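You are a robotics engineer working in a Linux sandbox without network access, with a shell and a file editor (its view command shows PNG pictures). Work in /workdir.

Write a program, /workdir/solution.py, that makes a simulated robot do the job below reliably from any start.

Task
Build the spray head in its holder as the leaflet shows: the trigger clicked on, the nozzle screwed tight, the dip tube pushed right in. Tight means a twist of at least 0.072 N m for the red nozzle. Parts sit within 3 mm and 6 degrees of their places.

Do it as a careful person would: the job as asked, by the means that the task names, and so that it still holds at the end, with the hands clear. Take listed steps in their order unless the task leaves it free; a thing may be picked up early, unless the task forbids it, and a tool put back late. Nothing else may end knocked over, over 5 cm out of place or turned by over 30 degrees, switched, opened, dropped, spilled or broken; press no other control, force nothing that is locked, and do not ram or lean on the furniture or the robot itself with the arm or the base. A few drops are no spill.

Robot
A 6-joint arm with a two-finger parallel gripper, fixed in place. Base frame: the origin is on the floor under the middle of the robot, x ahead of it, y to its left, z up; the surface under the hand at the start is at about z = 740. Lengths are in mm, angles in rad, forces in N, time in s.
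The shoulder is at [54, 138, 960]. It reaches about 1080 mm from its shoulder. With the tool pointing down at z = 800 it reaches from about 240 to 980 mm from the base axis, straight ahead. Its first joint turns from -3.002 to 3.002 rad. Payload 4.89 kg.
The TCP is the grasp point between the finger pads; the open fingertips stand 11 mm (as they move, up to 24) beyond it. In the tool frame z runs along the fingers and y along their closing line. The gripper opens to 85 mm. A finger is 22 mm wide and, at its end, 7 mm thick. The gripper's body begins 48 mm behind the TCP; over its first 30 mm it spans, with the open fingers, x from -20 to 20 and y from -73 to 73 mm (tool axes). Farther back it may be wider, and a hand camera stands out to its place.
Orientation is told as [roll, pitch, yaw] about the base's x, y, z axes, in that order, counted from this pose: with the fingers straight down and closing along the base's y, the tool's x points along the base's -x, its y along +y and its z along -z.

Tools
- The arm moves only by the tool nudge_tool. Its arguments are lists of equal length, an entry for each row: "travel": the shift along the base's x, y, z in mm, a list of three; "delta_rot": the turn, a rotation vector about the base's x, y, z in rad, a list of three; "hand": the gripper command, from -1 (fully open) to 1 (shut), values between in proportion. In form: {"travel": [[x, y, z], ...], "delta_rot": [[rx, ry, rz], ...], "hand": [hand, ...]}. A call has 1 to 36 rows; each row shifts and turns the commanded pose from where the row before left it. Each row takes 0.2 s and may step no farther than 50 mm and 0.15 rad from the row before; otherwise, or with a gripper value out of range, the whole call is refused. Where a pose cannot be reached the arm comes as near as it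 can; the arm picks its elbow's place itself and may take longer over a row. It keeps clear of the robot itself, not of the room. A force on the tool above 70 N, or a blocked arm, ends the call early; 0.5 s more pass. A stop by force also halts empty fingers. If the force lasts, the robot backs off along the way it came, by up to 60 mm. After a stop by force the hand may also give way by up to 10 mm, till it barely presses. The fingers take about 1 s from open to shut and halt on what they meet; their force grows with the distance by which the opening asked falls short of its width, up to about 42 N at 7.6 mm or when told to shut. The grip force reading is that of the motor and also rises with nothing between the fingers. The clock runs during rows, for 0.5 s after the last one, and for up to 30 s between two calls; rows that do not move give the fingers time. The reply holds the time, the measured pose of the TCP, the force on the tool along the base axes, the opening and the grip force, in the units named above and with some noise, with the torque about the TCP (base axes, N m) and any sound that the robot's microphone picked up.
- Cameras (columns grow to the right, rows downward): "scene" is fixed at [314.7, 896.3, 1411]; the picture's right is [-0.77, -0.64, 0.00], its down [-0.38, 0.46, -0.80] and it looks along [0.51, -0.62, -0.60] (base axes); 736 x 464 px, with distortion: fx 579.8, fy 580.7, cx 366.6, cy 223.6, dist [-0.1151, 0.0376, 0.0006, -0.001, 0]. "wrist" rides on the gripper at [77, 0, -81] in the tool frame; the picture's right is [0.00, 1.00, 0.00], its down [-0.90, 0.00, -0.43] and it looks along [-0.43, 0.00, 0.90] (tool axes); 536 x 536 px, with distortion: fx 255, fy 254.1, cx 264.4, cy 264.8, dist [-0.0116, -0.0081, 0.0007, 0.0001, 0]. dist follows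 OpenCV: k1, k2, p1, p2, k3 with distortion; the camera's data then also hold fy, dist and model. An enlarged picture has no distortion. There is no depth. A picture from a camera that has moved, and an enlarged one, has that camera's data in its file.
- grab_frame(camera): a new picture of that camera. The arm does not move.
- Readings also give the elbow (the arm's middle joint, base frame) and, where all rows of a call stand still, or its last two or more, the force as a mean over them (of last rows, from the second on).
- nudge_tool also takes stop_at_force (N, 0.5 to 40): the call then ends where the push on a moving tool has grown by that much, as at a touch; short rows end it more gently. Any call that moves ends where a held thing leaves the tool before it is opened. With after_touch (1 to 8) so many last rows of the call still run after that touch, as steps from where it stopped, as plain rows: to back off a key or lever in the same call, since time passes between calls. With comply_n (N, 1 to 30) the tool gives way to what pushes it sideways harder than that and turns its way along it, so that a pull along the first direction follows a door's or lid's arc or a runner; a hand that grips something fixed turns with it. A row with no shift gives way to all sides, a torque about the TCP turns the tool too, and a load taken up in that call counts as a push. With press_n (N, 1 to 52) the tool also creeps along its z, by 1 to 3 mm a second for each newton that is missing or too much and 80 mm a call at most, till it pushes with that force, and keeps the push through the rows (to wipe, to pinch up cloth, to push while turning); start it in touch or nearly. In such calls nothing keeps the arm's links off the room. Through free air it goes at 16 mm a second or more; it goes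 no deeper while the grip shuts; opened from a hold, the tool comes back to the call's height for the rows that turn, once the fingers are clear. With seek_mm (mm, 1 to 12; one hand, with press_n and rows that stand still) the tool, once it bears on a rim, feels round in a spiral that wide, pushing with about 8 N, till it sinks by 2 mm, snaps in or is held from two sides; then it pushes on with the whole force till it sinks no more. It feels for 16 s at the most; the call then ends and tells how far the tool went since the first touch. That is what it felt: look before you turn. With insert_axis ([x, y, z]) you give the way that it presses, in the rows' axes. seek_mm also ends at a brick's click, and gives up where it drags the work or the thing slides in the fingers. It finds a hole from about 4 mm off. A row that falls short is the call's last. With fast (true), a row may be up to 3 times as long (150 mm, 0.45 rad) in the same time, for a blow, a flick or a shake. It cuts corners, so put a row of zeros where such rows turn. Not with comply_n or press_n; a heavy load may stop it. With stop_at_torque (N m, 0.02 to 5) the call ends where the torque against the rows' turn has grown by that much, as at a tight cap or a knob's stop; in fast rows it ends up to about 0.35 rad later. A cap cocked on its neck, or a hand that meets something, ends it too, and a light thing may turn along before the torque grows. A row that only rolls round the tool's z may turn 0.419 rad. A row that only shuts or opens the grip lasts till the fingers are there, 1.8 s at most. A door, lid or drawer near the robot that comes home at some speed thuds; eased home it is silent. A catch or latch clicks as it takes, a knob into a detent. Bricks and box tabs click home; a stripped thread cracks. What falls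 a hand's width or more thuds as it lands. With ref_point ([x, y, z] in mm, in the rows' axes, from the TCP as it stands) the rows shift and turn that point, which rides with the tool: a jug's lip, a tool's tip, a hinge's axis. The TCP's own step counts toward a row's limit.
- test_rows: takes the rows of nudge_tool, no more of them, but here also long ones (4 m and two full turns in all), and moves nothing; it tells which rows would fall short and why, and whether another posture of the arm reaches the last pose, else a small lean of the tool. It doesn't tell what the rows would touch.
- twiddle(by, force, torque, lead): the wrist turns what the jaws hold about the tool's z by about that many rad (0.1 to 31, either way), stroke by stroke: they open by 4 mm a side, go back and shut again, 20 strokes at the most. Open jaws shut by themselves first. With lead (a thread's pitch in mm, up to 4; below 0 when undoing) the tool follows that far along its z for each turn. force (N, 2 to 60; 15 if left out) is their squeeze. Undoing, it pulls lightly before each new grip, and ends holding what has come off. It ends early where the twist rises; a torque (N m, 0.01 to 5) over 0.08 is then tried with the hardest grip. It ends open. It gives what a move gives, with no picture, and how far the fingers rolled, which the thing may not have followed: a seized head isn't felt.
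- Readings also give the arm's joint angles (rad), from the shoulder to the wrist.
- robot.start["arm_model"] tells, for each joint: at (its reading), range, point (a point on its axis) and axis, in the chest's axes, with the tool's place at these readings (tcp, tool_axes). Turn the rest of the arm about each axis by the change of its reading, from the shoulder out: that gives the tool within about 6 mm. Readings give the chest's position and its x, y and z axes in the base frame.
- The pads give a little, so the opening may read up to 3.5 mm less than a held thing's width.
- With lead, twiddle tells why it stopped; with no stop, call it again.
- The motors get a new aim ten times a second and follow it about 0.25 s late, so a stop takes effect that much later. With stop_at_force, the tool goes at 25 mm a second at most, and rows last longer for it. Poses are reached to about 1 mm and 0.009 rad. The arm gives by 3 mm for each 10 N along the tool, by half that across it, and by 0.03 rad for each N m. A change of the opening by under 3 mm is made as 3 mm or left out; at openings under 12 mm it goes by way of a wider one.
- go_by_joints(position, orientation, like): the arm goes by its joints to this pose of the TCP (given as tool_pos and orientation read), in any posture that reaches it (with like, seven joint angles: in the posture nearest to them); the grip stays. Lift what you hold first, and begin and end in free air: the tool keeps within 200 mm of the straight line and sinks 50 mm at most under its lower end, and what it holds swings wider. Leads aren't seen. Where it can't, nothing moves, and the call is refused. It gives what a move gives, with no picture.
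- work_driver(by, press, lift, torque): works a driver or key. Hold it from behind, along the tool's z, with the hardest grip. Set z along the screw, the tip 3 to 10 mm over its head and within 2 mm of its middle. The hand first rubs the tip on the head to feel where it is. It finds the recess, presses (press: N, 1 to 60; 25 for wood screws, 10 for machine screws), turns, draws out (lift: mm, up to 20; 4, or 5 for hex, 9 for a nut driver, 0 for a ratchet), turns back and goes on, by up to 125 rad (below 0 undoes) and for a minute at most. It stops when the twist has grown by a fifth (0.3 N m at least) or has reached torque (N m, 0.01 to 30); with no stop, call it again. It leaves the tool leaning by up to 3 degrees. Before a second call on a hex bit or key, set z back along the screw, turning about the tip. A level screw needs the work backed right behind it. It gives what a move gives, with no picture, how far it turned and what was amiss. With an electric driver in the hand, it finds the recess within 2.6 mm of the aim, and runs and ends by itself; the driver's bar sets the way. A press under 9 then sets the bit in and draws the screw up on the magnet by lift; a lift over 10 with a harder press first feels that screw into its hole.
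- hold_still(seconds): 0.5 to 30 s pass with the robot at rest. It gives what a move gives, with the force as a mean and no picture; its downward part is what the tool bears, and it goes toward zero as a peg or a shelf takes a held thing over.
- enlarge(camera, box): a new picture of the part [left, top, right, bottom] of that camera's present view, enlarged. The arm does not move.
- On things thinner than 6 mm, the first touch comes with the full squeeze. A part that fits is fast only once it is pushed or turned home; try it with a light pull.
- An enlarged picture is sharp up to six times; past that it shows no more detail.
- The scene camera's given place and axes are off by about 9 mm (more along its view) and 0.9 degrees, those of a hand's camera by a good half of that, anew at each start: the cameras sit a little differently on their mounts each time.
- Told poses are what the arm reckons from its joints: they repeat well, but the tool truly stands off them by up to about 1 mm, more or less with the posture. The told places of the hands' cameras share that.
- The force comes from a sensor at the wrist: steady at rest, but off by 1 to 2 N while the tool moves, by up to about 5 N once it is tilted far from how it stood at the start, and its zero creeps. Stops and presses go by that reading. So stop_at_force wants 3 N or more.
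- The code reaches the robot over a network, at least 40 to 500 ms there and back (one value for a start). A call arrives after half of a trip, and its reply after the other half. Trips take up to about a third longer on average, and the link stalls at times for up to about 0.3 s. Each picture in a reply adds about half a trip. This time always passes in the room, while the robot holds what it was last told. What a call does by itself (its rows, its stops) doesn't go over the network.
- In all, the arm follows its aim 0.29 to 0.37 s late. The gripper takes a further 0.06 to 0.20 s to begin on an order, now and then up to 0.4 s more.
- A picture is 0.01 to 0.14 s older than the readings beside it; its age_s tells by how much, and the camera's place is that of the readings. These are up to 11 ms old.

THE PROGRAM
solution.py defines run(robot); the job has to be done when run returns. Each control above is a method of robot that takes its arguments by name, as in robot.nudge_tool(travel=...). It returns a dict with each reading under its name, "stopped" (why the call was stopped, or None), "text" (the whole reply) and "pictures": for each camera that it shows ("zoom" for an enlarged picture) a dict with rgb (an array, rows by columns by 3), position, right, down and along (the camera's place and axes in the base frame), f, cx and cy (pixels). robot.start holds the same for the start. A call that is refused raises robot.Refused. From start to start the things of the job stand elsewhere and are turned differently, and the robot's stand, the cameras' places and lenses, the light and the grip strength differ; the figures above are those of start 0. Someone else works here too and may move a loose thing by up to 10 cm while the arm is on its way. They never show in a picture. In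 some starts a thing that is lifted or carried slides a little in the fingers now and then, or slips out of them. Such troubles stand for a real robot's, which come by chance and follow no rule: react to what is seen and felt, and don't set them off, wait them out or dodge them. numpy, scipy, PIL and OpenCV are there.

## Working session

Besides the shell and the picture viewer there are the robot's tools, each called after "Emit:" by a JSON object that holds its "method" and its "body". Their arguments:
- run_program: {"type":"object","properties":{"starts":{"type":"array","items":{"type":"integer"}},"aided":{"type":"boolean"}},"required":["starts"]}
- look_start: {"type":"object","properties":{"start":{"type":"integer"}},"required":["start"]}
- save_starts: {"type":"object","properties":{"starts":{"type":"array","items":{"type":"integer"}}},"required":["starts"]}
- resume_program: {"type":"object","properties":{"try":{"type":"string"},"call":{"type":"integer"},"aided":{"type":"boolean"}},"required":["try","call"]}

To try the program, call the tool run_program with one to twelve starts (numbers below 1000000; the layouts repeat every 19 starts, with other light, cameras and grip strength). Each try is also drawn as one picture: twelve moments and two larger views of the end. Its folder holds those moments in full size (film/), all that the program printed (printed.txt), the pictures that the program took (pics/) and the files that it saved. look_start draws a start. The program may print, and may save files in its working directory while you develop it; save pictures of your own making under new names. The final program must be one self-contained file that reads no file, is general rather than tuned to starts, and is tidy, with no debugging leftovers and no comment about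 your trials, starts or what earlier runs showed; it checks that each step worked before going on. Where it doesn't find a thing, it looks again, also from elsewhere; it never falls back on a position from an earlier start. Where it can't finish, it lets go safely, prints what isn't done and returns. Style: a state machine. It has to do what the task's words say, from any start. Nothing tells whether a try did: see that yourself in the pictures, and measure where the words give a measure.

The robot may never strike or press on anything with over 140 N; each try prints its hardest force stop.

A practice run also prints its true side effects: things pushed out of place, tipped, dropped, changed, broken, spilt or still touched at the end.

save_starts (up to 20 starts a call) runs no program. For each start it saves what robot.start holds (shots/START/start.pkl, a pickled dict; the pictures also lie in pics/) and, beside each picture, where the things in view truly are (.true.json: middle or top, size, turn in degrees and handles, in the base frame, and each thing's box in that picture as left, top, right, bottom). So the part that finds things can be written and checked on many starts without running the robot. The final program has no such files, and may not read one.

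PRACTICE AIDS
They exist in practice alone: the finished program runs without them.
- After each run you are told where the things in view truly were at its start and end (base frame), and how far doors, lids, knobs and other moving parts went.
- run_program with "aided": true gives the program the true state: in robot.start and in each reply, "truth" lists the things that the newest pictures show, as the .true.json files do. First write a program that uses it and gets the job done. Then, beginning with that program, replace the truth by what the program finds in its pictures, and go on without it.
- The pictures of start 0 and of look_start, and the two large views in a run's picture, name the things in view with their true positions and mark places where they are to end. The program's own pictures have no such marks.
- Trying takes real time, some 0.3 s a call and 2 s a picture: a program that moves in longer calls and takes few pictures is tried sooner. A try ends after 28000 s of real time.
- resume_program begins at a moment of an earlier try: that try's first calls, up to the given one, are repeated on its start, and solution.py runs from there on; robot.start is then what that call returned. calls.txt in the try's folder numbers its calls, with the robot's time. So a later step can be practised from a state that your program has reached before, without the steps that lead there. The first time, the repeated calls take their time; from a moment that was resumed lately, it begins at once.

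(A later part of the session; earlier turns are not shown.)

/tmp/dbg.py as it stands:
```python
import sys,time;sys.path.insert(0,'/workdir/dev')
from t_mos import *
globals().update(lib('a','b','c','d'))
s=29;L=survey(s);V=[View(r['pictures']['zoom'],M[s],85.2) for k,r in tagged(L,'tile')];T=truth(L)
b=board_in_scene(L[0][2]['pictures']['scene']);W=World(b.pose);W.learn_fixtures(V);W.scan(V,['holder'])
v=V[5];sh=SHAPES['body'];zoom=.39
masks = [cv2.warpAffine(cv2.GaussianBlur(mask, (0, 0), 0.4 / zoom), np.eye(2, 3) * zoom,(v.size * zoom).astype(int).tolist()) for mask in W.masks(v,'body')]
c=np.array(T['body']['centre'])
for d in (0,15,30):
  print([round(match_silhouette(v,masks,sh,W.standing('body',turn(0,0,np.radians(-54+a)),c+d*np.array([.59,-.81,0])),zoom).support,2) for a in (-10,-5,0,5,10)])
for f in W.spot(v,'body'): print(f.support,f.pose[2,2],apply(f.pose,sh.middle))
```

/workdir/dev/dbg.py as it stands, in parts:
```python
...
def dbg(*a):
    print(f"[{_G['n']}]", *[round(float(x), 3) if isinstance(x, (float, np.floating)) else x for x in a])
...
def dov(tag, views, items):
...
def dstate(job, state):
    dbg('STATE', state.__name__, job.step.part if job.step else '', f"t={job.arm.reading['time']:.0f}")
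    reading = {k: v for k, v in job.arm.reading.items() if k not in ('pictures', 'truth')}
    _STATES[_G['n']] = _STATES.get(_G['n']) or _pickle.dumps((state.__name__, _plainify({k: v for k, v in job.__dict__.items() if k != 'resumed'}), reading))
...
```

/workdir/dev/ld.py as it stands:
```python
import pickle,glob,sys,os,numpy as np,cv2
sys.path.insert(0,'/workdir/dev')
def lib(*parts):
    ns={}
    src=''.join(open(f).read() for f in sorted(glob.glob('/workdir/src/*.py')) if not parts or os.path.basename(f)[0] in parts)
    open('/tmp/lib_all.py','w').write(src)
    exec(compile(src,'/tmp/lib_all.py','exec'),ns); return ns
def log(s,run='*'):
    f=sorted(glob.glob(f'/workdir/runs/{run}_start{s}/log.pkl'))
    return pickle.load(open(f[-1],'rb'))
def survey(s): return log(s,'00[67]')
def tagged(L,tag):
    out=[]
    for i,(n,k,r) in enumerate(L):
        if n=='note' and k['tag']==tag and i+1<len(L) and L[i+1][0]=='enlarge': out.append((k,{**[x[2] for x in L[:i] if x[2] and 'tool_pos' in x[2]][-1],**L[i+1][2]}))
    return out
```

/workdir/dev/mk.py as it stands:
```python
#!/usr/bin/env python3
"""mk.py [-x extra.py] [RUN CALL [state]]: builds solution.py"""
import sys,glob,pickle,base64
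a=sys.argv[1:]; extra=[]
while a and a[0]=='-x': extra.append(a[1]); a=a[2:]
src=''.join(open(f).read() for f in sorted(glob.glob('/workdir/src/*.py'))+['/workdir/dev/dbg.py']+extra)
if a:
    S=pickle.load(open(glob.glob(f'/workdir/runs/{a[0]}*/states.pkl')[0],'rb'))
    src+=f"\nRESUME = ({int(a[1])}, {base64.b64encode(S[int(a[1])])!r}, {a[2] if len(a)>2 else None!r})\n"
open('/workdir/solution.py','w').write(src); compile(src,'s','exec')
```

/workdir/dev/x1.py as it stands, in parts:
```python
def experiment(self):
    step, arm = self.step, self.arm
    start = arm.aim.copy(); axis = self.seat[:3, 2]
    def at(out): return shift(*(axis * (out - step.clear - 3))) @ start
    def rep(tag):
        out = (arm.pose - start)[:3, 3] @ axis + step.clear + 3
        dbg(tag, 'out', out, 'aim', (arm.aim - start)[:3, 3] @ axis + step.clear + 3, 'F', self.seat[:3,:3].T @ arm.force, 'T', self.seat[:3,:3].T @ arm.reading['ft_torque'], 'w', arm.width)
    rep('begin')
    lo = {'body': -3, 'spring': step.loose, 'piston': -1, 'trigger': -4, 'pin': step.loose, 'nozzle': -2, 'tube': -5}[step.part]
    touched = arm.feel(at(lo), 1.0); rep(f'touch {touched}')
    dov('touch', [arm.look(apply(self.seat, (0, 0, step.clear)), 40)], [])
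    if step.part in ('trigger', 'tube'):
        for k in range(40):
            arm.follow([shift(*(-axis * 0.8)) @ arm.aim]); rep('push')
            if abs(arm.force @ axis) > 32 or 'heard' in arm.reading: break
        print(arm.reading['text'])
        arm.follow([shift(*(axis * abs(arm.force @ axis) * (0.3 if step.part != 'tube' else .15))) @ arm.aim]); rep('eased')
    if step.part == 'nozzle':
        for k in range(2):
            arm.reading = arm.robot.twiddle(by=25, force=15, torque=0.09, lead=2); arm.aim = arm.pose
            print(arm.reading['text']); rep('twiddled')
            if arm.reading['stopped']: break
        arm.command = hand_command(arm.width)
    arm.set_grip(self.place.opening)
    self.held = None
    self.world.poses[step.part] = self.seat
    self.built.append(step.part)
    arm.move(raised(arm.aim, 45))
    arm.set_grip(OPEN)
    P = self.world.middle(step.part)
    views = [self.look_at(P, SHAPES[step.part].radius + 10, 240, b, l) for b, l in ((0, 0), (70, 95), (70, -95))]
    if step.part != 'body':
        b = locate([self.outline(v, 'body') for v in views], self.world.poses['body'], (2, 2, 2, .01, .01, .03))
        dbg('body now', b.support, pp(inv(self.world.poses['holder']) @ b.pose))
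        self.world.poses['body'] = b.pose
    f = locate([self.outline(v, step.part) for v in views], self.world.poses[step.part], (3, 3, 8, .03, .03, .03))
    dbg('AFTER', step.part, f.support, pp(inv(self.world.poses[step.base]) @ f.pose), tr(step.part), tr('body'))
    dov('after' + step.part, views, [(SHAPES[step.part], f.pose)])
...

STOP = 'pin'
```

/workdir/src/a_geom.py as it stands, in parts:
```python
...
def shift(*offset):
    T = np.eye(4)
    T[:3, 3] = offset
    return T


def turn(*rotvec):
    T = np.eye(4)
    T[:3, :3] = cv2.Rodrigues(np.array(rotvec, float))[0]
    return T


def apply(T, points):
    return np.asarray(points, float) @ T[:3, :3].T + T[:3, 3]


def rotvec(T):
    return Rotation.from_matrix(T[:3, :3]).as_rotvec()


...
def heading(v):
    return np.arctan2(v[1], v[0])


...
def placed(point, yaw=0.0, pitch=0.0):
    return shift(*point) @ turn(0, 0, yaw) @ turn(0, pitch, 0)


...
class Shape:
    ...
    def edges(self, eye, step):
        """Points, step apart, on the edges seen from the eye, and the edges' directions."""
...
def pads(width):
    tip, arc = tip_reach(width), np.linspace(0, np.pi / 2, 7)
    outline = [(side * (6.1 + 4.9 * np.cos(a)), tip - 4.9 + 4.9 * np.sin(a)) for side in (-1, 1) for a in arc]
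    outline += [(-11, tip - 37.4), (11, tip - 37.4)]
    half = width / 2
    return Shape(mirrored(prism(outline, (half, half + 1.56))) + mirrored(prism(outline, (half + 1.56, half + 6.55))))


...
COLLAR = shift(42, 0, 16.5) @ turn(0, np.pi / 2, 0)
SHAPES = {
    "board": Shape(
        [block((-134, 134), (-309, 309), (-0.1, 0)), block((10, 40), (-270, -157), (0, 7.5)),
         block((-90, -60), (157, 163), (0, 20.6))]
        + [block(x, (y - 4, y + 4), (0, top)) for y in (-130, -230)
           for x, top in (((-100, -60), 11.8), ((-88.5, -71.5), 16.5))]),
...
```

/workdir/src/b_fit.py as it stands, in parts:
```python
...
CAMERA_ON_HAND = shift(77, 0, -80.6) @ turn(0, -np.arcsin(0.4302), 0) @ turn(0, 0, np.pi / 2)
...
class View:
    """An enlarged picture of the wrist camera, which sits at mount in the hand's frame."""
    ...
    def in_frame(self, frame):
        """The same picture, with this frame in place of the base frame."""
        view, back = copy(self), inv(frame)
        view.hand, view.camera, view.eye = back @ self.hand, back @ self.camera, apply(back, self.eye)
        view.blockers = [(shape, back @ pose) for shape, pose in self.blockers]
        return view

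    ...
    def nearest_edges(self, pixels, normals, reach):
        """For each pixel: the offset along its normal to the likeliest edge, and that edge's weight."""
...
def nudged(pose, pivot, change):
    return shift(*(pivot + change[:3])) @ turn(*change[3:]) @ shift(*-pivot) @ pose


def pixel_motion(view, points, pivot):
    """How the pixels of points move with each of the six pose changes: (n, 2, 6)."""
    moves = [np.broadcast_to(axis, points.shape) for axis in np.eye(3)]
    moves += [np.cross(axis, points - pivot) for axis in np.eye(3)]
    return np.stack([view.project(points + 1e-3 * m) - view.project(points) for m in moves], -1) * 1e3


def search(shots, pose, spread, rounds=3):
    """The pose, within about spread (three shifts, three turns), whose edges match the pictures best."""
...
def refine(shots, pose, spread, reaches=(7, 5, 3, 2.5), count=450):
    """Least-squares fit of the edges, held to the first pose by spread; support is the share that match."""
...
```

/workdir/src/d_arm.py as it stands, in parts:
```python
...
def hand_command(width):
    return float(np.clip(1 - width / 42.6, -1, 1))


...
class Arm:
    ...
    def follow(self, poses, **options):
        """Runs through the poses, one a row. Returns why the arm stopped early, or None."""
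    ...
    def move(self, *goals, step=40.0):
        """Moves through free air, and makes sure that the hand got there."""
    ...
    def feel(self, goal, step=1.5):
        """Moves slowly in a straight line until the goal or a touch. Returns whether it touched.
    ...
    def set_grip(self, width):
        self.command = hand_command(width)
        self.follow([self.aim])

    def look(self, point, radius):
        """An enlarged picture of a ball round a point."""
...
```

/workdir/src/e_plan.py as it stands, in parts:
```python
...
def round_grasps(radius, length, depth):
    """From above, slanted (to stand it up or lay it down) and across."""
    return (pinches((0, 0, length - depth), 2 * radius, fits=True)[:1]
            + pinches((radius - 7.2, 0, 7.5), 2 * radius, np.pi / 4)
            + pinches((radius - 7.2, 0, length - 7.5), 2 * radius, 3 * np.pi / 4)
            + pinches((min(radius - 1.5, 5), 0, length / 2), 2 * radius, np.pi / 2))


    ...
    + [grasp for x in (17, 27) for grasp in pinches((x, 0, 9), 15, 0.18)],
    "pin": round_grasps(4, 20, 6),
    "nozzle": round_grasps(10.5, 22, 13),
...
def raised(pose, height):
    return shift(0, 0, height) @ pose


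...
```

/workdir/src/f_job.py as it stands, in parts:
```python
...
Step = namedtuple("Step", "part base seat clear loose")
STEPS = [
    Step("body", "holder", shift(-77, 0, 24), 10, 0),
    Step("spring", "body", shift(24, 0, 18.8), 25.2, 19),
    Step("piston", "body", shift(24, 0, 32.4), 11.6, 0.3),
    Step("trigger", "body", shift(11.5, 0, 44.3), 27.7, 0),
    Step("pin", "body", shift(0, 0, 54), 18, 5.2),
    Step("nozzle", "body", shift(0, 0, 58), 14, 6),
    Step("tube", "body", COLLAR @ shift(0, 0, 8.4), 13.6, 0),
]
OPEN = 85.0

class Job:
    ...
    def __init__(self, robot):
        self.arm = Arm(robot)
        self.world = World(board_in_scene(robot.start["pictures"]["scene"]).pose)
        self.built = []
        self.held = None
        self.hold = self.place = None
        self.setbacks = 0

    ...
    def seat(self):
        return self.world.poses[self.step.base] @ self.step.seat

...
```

View /tmp/a.jpg

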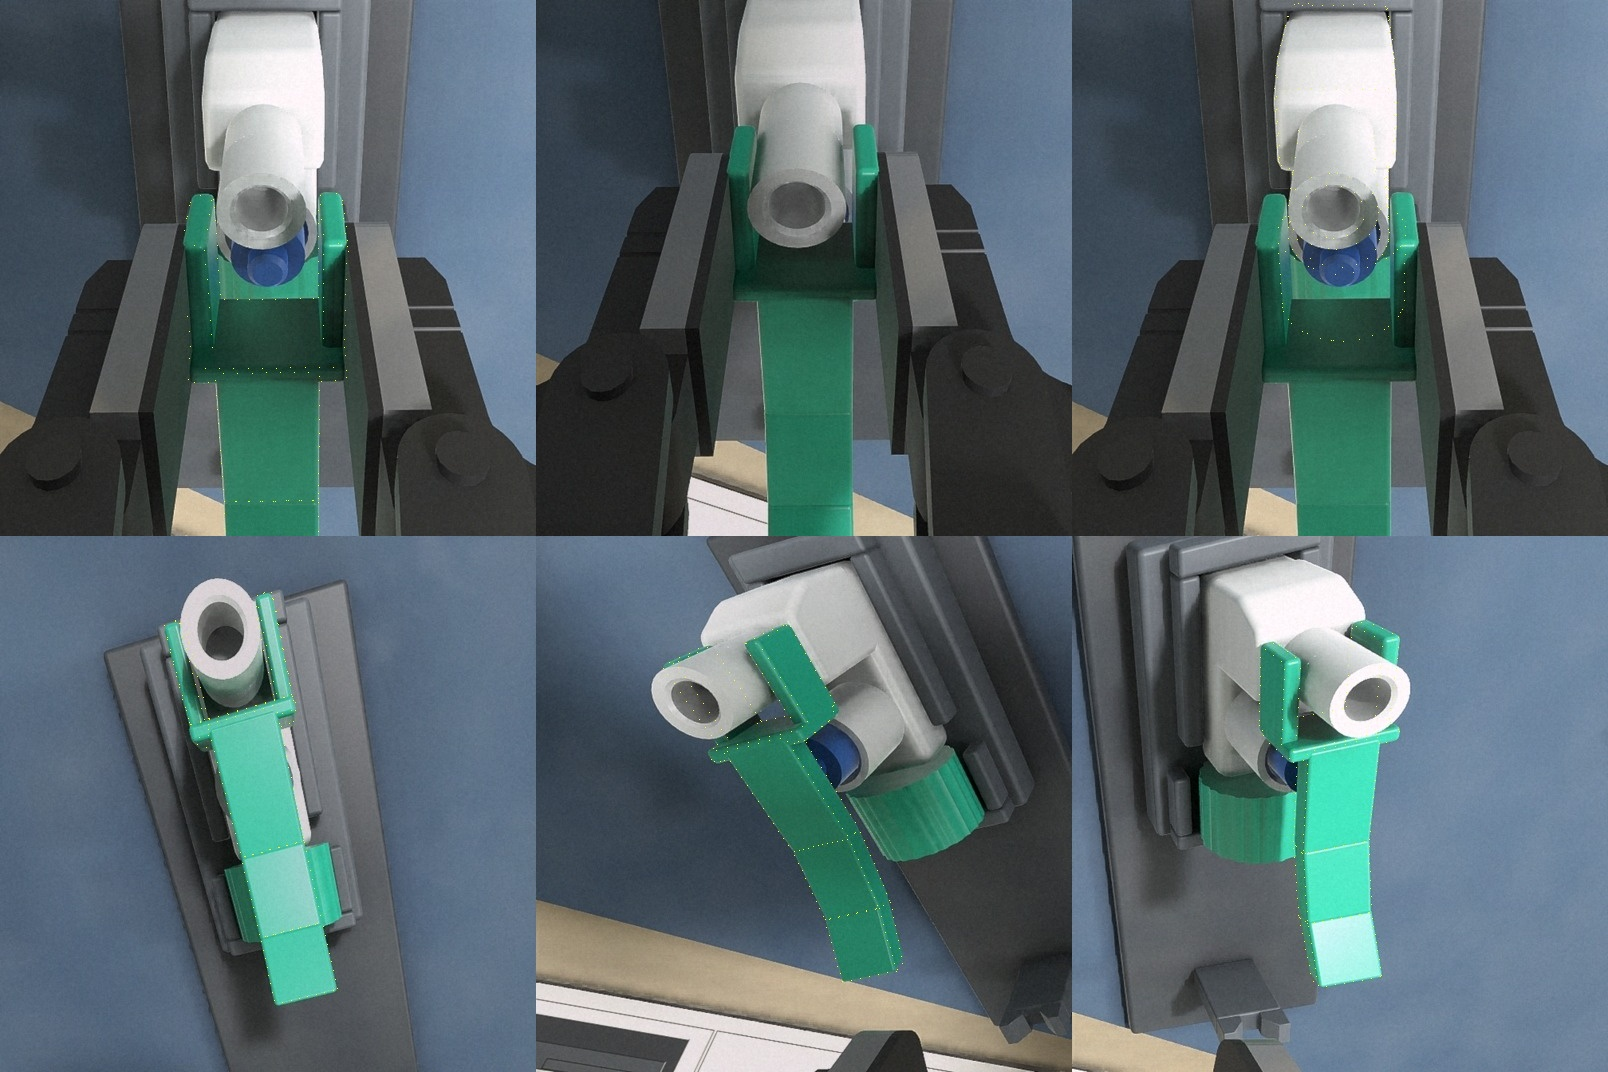

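```bash
cd /workdir; cat > dev/t_he.py <<'E'
import sys; sys.path.insert(0,'/workdir/dev')
from ld import *
ns=lib('a','b','c','d'); globals().update(ns)
np.set_printoptions(precision=3,suppress=True,linewidth=170)
L=log(6,'011')
def view(k,mount):
    w=[x[2]['width'] for x in L[:k] if 'width' in x[2]][-1]
    return View(L[k][2]['pictures']['zoom'],mount,w),w
shots=[]
for k in (2,4):
    v,w=view(k,CAMERA_ON_HAND); v=v.in_frame(v.hand); v.blockers=[]; shots.append((v,pads(w)))
rough=search(shots,np.eye(4),(14,12,16,0,0,0),4)
fit=refine(shots,rough,np.array((10,10,10,.03,.03,.03)),(9,7,5,3,2.5,2.5))
mount=inv(fit.pose)@CAMERA_ON_HAND
print('pads',fit.support,(mount-CAMERA_ON_HAND)[:3,3],rotvec(mount@inv(CAMERA_ON_HAND)))
def joint(mount,groups,padshots):
    poses=[g[1] for g in groups]; n=6+6*len(groups)
    for reach in (7,5,3,2.5,2.5):
        rows=[]
        items=[(k,pads(view(k,mount)[1]),None) for k in padshots]+[(k,SHAPES[g[0]],i) for i,g in enumerate(groups) for k in g[2]]
        for k,shape,i in items:
            v,w=view(k,mount); hand=v.hand; vh=v.in_frame(hand)
            if i is None: vh.blockers=[]
            pose=np.eye(4) if i is None else inv(hand)@poses[i]
            pts,px,nr=vh.edges(shape,pose,450)
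            S=np.zeros((len(pts),n))
            S[:,:6]=-(pixel_motion(vh,pts,np.zeros(3))*nr[...,None]).sum(1)
            if i is not None: S[:,6+6*i:12+6*i]=(pixel_motion(v,apply(hand,pts),poses[i][:3,3])*nr[...,None]).sum(1)
            rows.append(np.c_[(S,*vh.nearest_edges(px,nr,reach))])
        R=np.concatenate(rows); S,o,w=R[:,:n],R[:,n],R[:,n+1]; c=np.zeros(n)
        for width in np.array([.8,.5,.4,.3,.3,.3])*reach:
            rb=w/(1+((o-S@c)/width)**2); c=np.linalg.solve(S.T*rb@S+1e-3*np.eye(n),S.T*rb@o)
        mount=nudged(mount,np.zeros(3),c[:6]); poses=[nudged(p,p[:3,3],c[6+6*i:12+6*i]) for i,p in enumerate(poses)]
    print('joint',(mount-CAMERA_ON_HAND)[:3,3],rotvec(mount@inv(CAMERA_ON_HAND)),[round(float(np.mean(np.minimum(2*r[:,-1],1)*(abs(r[:,-2])<1.5))),2) for r in rows])
    for p in poses: print('   ',p[:3,3],np.degrees(heading(p[:3,0])),p[:3,2])
    return mount
H=placed((633.5,350.8,749.1),np.radians(35.6)); B=placed((662.95,609.9,749.5),np.radians(179)); B2=H@shift(-77.7,-.3,24.5)
joint(mount,[('holder',H,(20,22,24))],(2,4))
joint(mount,[('holder',H,(20,22,24)),('body',B,(27,29,31,34))],(2,4))
joint(mount,[('body',B,(27,29,31,34))],(2,4))
joint(mount,[('body',B2,(54,56,58,79,81,83))],(2,4))
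joint(mount,[('holder',H,(20,22,24,41,43)),('body',B,(27,29,31,34)),('body',B2,(54,56,58,79,81,83))],(2,4))
E
python3 dev/t_he.py
```

```text
pads 0.932393502245704 [-4.225  2.417 10.554] [-0.008 -0.     0.004]
joint [-4.4    2.53  10.372] [-0.008  0.002  0.006] [0.97, 0.93, 0.87, 0.94, 0.89]
    [633.181 350.574 749.208] 35.626515559846084 [-0.004  0.005  1.   ]
joint [-4.313  2.426 10.437] [-0.008  0.001  0.004] [0.96, 0.92, 0.88, 0.95, 0.87, 0.82, 0.92, 0.87, 0.82]
    [633.342 350.555 749.212] 35.676435116384496 [-0.006  0.006  1.   ]
    [662.796 609.694 749.574] 178.9235333362925 [-0.001  0.001  1.   ]
joint [-4.305  2.394 10.441] [-0.008  0.001  0.004] [0.96, 0.92, 0.81, 0.91, 0.88, 0.82]
    [662.794 609.706 749.566] 178.94902223211972 [-0.001  0.001  1.   ]
joint [-4.373  2.526 10.401] [-0.008  0.002  0.006] [0.97, 0.93, 0.9, 0.79, 0.74, 0.68, 0.66, 0.72]
    [570.39  305.66  773.731] 35.21410451083684 [ 0.006 -0.005  1.   ]
joint [-4.328  2.446 10.433] [-0.008  0.001  0.005] [0.96, 0.92, 0.86, 0.94, 0.87, 0.69, 0.69, 0.81, 0.92, 0.87, 0.82, 0.87, 0.75, 0.75, 0.69, 0.66, 0.71]
    [633.366 350.753 749.22 ] 35.70824637388594 [-0.002  0.003  1.   ]
    [662.795 609.69  749.584] 178.89062283721836 [-0.001  0.002  1.   ]
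    [570.459 305.666 773.689] 35.263797954902294 [ 0.005 -0.005  1.   ]
```

```bash
cd /workdir; cat > dev/x3.py <<'E'

def experiment(self):
    step, arm = self.step, self.arm
    start = arm.aim.copy(); R = self.seat[:3, :3]
    def at(out, dx=0, dy=0): return shift(*(R @ (dx, dy, out - step.clear - 3))) @ start
    def rep(tag):
        d = R.T @ (arm.pose - start)[:3, 3] + (0, 0, step.clear + 3)
        dbg(tag, 'at', d, 'F', R.T @ arm.force, 'T', R.T @ arm.reading['ft_torque'], 'w', arm.width, 't', arm.reading['time'], {k: v for k, v in arm.reading.items() if k not in KEYS})
    KEYS = set(arm.reading) | {'pictures', 'truth', 'mean force'}
    for dx, dy in [(0, 0), (0, -.5), (0, -1), (0, -1.5), (0, -2), (0, .5)]:
        arm.move(at(18, dx, dy))
        t = arm.feel(at(9, dx, dy), 1); rep(f'{dx},{dy} touch {t}')
        arm.move(at(18, dx, dy))
    t = arm.feel(at(9, 0, .5), 1); rep(f'touch {t}')
    arm.follow([arm.aim] * 3, press_n=8, seek_mm=2); rep('seek')
    arm.follow([arm.aim] * 2); rep('still')
    arm.follow([arm.aim] * 10, press_n=14); rep('press 14')
    arm.follow([arm.aim] * 10, press_n=26); rep('press 26')
    arm.follow([arm.aim] * 2); rep('still')
    arm.follow([raised(arm.aim, 5)] * 2); rep('up 5')
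    arm.follow([raised(arm.aim, 5)] * 2); rep('up 5')
    arm.follow([raised(arm.aim, 2)] * 2); rep('up 2')
    arm.follow([raised(arm.aim, 2)] * 2); rep('up 2')
    return None
E
dev/mk.py -x dev/x3.py 014 156
```

```text
(no output)
```

Emit:
{"method": "resume_program", "body": {"try": "014_start6", "call": 156, "aided": true}}

```text
start 6: the program ran to its end; ended at 306 s after 38 calls; force stops 0; side effects: sh trigger is still touched; picture: runs/015_start6/film.png
truly, at the start (base frame, mm): spray head holder middle [634.0, 350.0, 772.0], turned 36.0 degrees; pump body middle [639.0, 610.0, 785.0], turned 179.0 degrees; steel spring middle [610.0, 44.0, 756.0], turned 6.0 degrees; blue piston middle [741.0, 159.0, 761.0], turned -18.0 degrees; orange swirl pin middle [602.0, 115.0, 759.0], turned -53.0 degrees; white dip tube middle [541.0, 182.0, 754.0], turned -172.0 degrees; green trigger middle [529.0, 554.0, 757.0], turned 81.0 degrees; red nozzle middle [672.0, 70.0, 760.0], turned 20.0 degrees; blue work board middle [613.0, 321.0, 755.0], turned -90.0 degrees; leaflet middle [891.0, 269.0, 873.0], turned -84.0 degrees
truly, at the end (base frame, mm): spray head holder middle [634.0, 351.0, 772.0], turned 36.0 degrees; pump body middle [591.0, 321.0, 809.0], turned 36.0 degrees; blue piston middle [590.0, 321.0, 819.0], turned -15.0 degrees; orange swirl pin middle [602.0, 116.0, 759.0], turned -53.0 degrees; white dip tube middle [541.0, 182.0, 754.0], turned -172.0 degrees; green trigger middle [597.0, 327.0, 847.0], turned 36.0 degrees; red nozzle middle [672.0, 70.0, 760.0], turned 20.0 degrees; blue work board middle [613.0, 322.0, 755.0], turned -90.0 degrees; leaflet middle [891.0, 269.0, 873.0], turned -84.0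 degrees
 t=235
[158]   stopped: stopped in row 8: the force on the tool changed by as much as was asked; the commanded pose now lies on the row's line, as far along as the tool got
[160] 0,0 touch True at [ 0.27 -0.02 14.8 ] F [ 0.12 -0.34  0.7 ] T [ 0.08 -0.03  0.02] w 23.2 t 240.2 {}
[163]   stopped: stopped in row 8: the force on the tool changed by as much as was asked; the commanded pose now lies on the row's line, as far along as the tool got
[165] 0,-0.5 touch True at [-0.26 -0.74 14.7 ] F [0.34 0.13 1.  ] T [ 0.    0.02 -0.  ] w 23.2 t 246.8 {}
[168] 0,-1 touch False at [-0.31 -0.49  8.3 ] F [0.2 0.1 0.4] T [ 0.    0.02 -0.  ] w 23.2 t 252.1 {}
[171] 0,-1.5 touch False at [ 0.04 -1.36  9.11] F [-0.08  0.06  0.4 ] T [-0.   -0.02  0.01] w 23.2 t 257.4 {}
[174]   stopped: stopped in row 9: the force on the tool changed by as much as was asked; the commanded pose now lies on the row's line, as far along as the tool got
[176] 0,-2 touch True at [-0.62 -1.73 14.61] F [ 0.3  -0.09  0.8 ] T [ 0.02  0.01 -0.01] w 23.2 t 264.1 {}
[179]   stopped: stopped in row 8: the force on the tool changed by as much as was asked; the commanded pose now lies on the row's line, as far along as the tool got
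[181] 0,0.5 touch True at [ 0.61  0.1  14.6 ] F [0.62 0.17 1.1 ] T [-0.01  0.05 -0.01] w 23.2 t 270.6 {}
[183]   stopped: stopped in row 8: the force on the tool changed by as much as was asked; the commanded pose now lies on the row's line, as far along as the tool got
[185] touch True at [-0.96  1.51 14.79] F [ 0.42 -0.43  1.4 ] T [-0.03 -0.01  0.  ] w 23.2 t 276.0 {}
[186] seek at [-0.12  1.14 14.7 ] F [-2.87 -0.83  8.4 ] T [-0.06  0.08 -0.  ] w 23.2 t 293.4 {'the tool went since the first touch': [0.7, 0.7, 0.0]}
[187] still at [ 0.18  1.04 14.6 ] F [-2.11 -1.14  8.31] T [-0.05  0.02 -0.02] w 23.2 t 294.7 {}
[188] press 14 at [ 0.32  1.06 14.5 ] F [-0.34 -1.44 12.21] T [-0.04  0.04  0.01] w 22.9 t 297.5 {}
[189] press 26 at [ 1.14  0.82 12.8 ] F [-2.54 -0.51 24.2 ] T [-0.09  0.06  0.01] w 22.9 t 300.2 {}
[190] still at [ 1.26  0.98 12.5 ] F [-1.24 -1.6  23.01] T [-0.18  0.04  0.02] w 22.9 t 301.4 {}
[191] up 5 at [ 1.    1.3  12.69] F [ 1.13 -2.64 12.31] T [-0.09 -0.02  0.03] w 22.9 t 302.6 {}
[192] up 5 at [ 0.64  1.82 13.39] F [ 0.21 -0.89  2.2 ] T [-0.02 -0.09  0.01] w 22.9 t 303.8 {}
[193] up 2 at [ 0.58  1.74 14.29] F [-0.16  0.12  0.5 ] T [-0.01 -0.04  0.01] w 22.9 t 305.0 {}
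[194] up 2 at [ 0.56  1.39 16.39] F [-0.2 -0.1 -0.1] T [ 0.02 -0.07  0.  ] w 22.9 t 306.2 {}
```

```bash
cd /workdir; python3 - <<'E'
s=open('src/f_job.py').read()
old=s[s.index("STEPS = ["):s.index("OPEN = ")]
new='''STEPS = [
    Step("body", "holder", shift(-77.2, 0, 24.3), 10, 0),
    Step("spring", "body", shift(24, 0, 20), 24, 17.8),
    Step("piston", "body", shift(24, 0, 33.6), 10.4, 0),
    Step("trigger", "body", shift(11.5, 0, 46.4), 25.6, 0),
    Step("pin", "body", shift(0, 0, 57.7), 14.3, 0),
    Step("nozzle", "body", shift(0, 0, 60), 18, 4.7),
    Step("tube", "body", COLLAR @ shift(0, 0, 8.4), 13.6, 0),
]
'''
s=s.replace(old,new)
open('src/f_job.py','w').write(s)
s=open('src/e_plan.py').read()
s=s.replace("round_grasps(4, 20, 6)","round_grasps(4, 20, 4.2)")
open('src/e_plan.py','w').write(s)
s=open('dev/x1.py').read()
s=s.replace("'pin': step.loose","'pin': -3").replace("STOP = 'pin'","STOP = 'tube'")
s=s.replace("""        arm.command = hand_command(arm.width)
""","""        arm.command = hand_command(arm.width)
        dstate(self, self.fit)
        dov('tw', [arm.look(apply(self.seat, (0, 0, 5)), 30)], [])
        arm.set_grip(0); rep('regrip')
        for k in range(40):
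            arm.follow([arm.aim @ turn(0, 0, 0.03)] * 3); dbg(k, 'yaw', arm.reading['orientation'][2], 'T', arm.reading['ft_torque'], arm.force, arm.width)
            if 'heard' in arm.reading: break
""")
open('dev/x1.py','w').write(s)
E
dev/mk.py -x dev/x1.py 014 196 2>&1 | tail -1; python3 -c "
import pickle;print(sorted(pickle.load(open('runs/014_start6/states.pkl','rb'))))"
```

```text
KeyError: 196
[152, 156]
```

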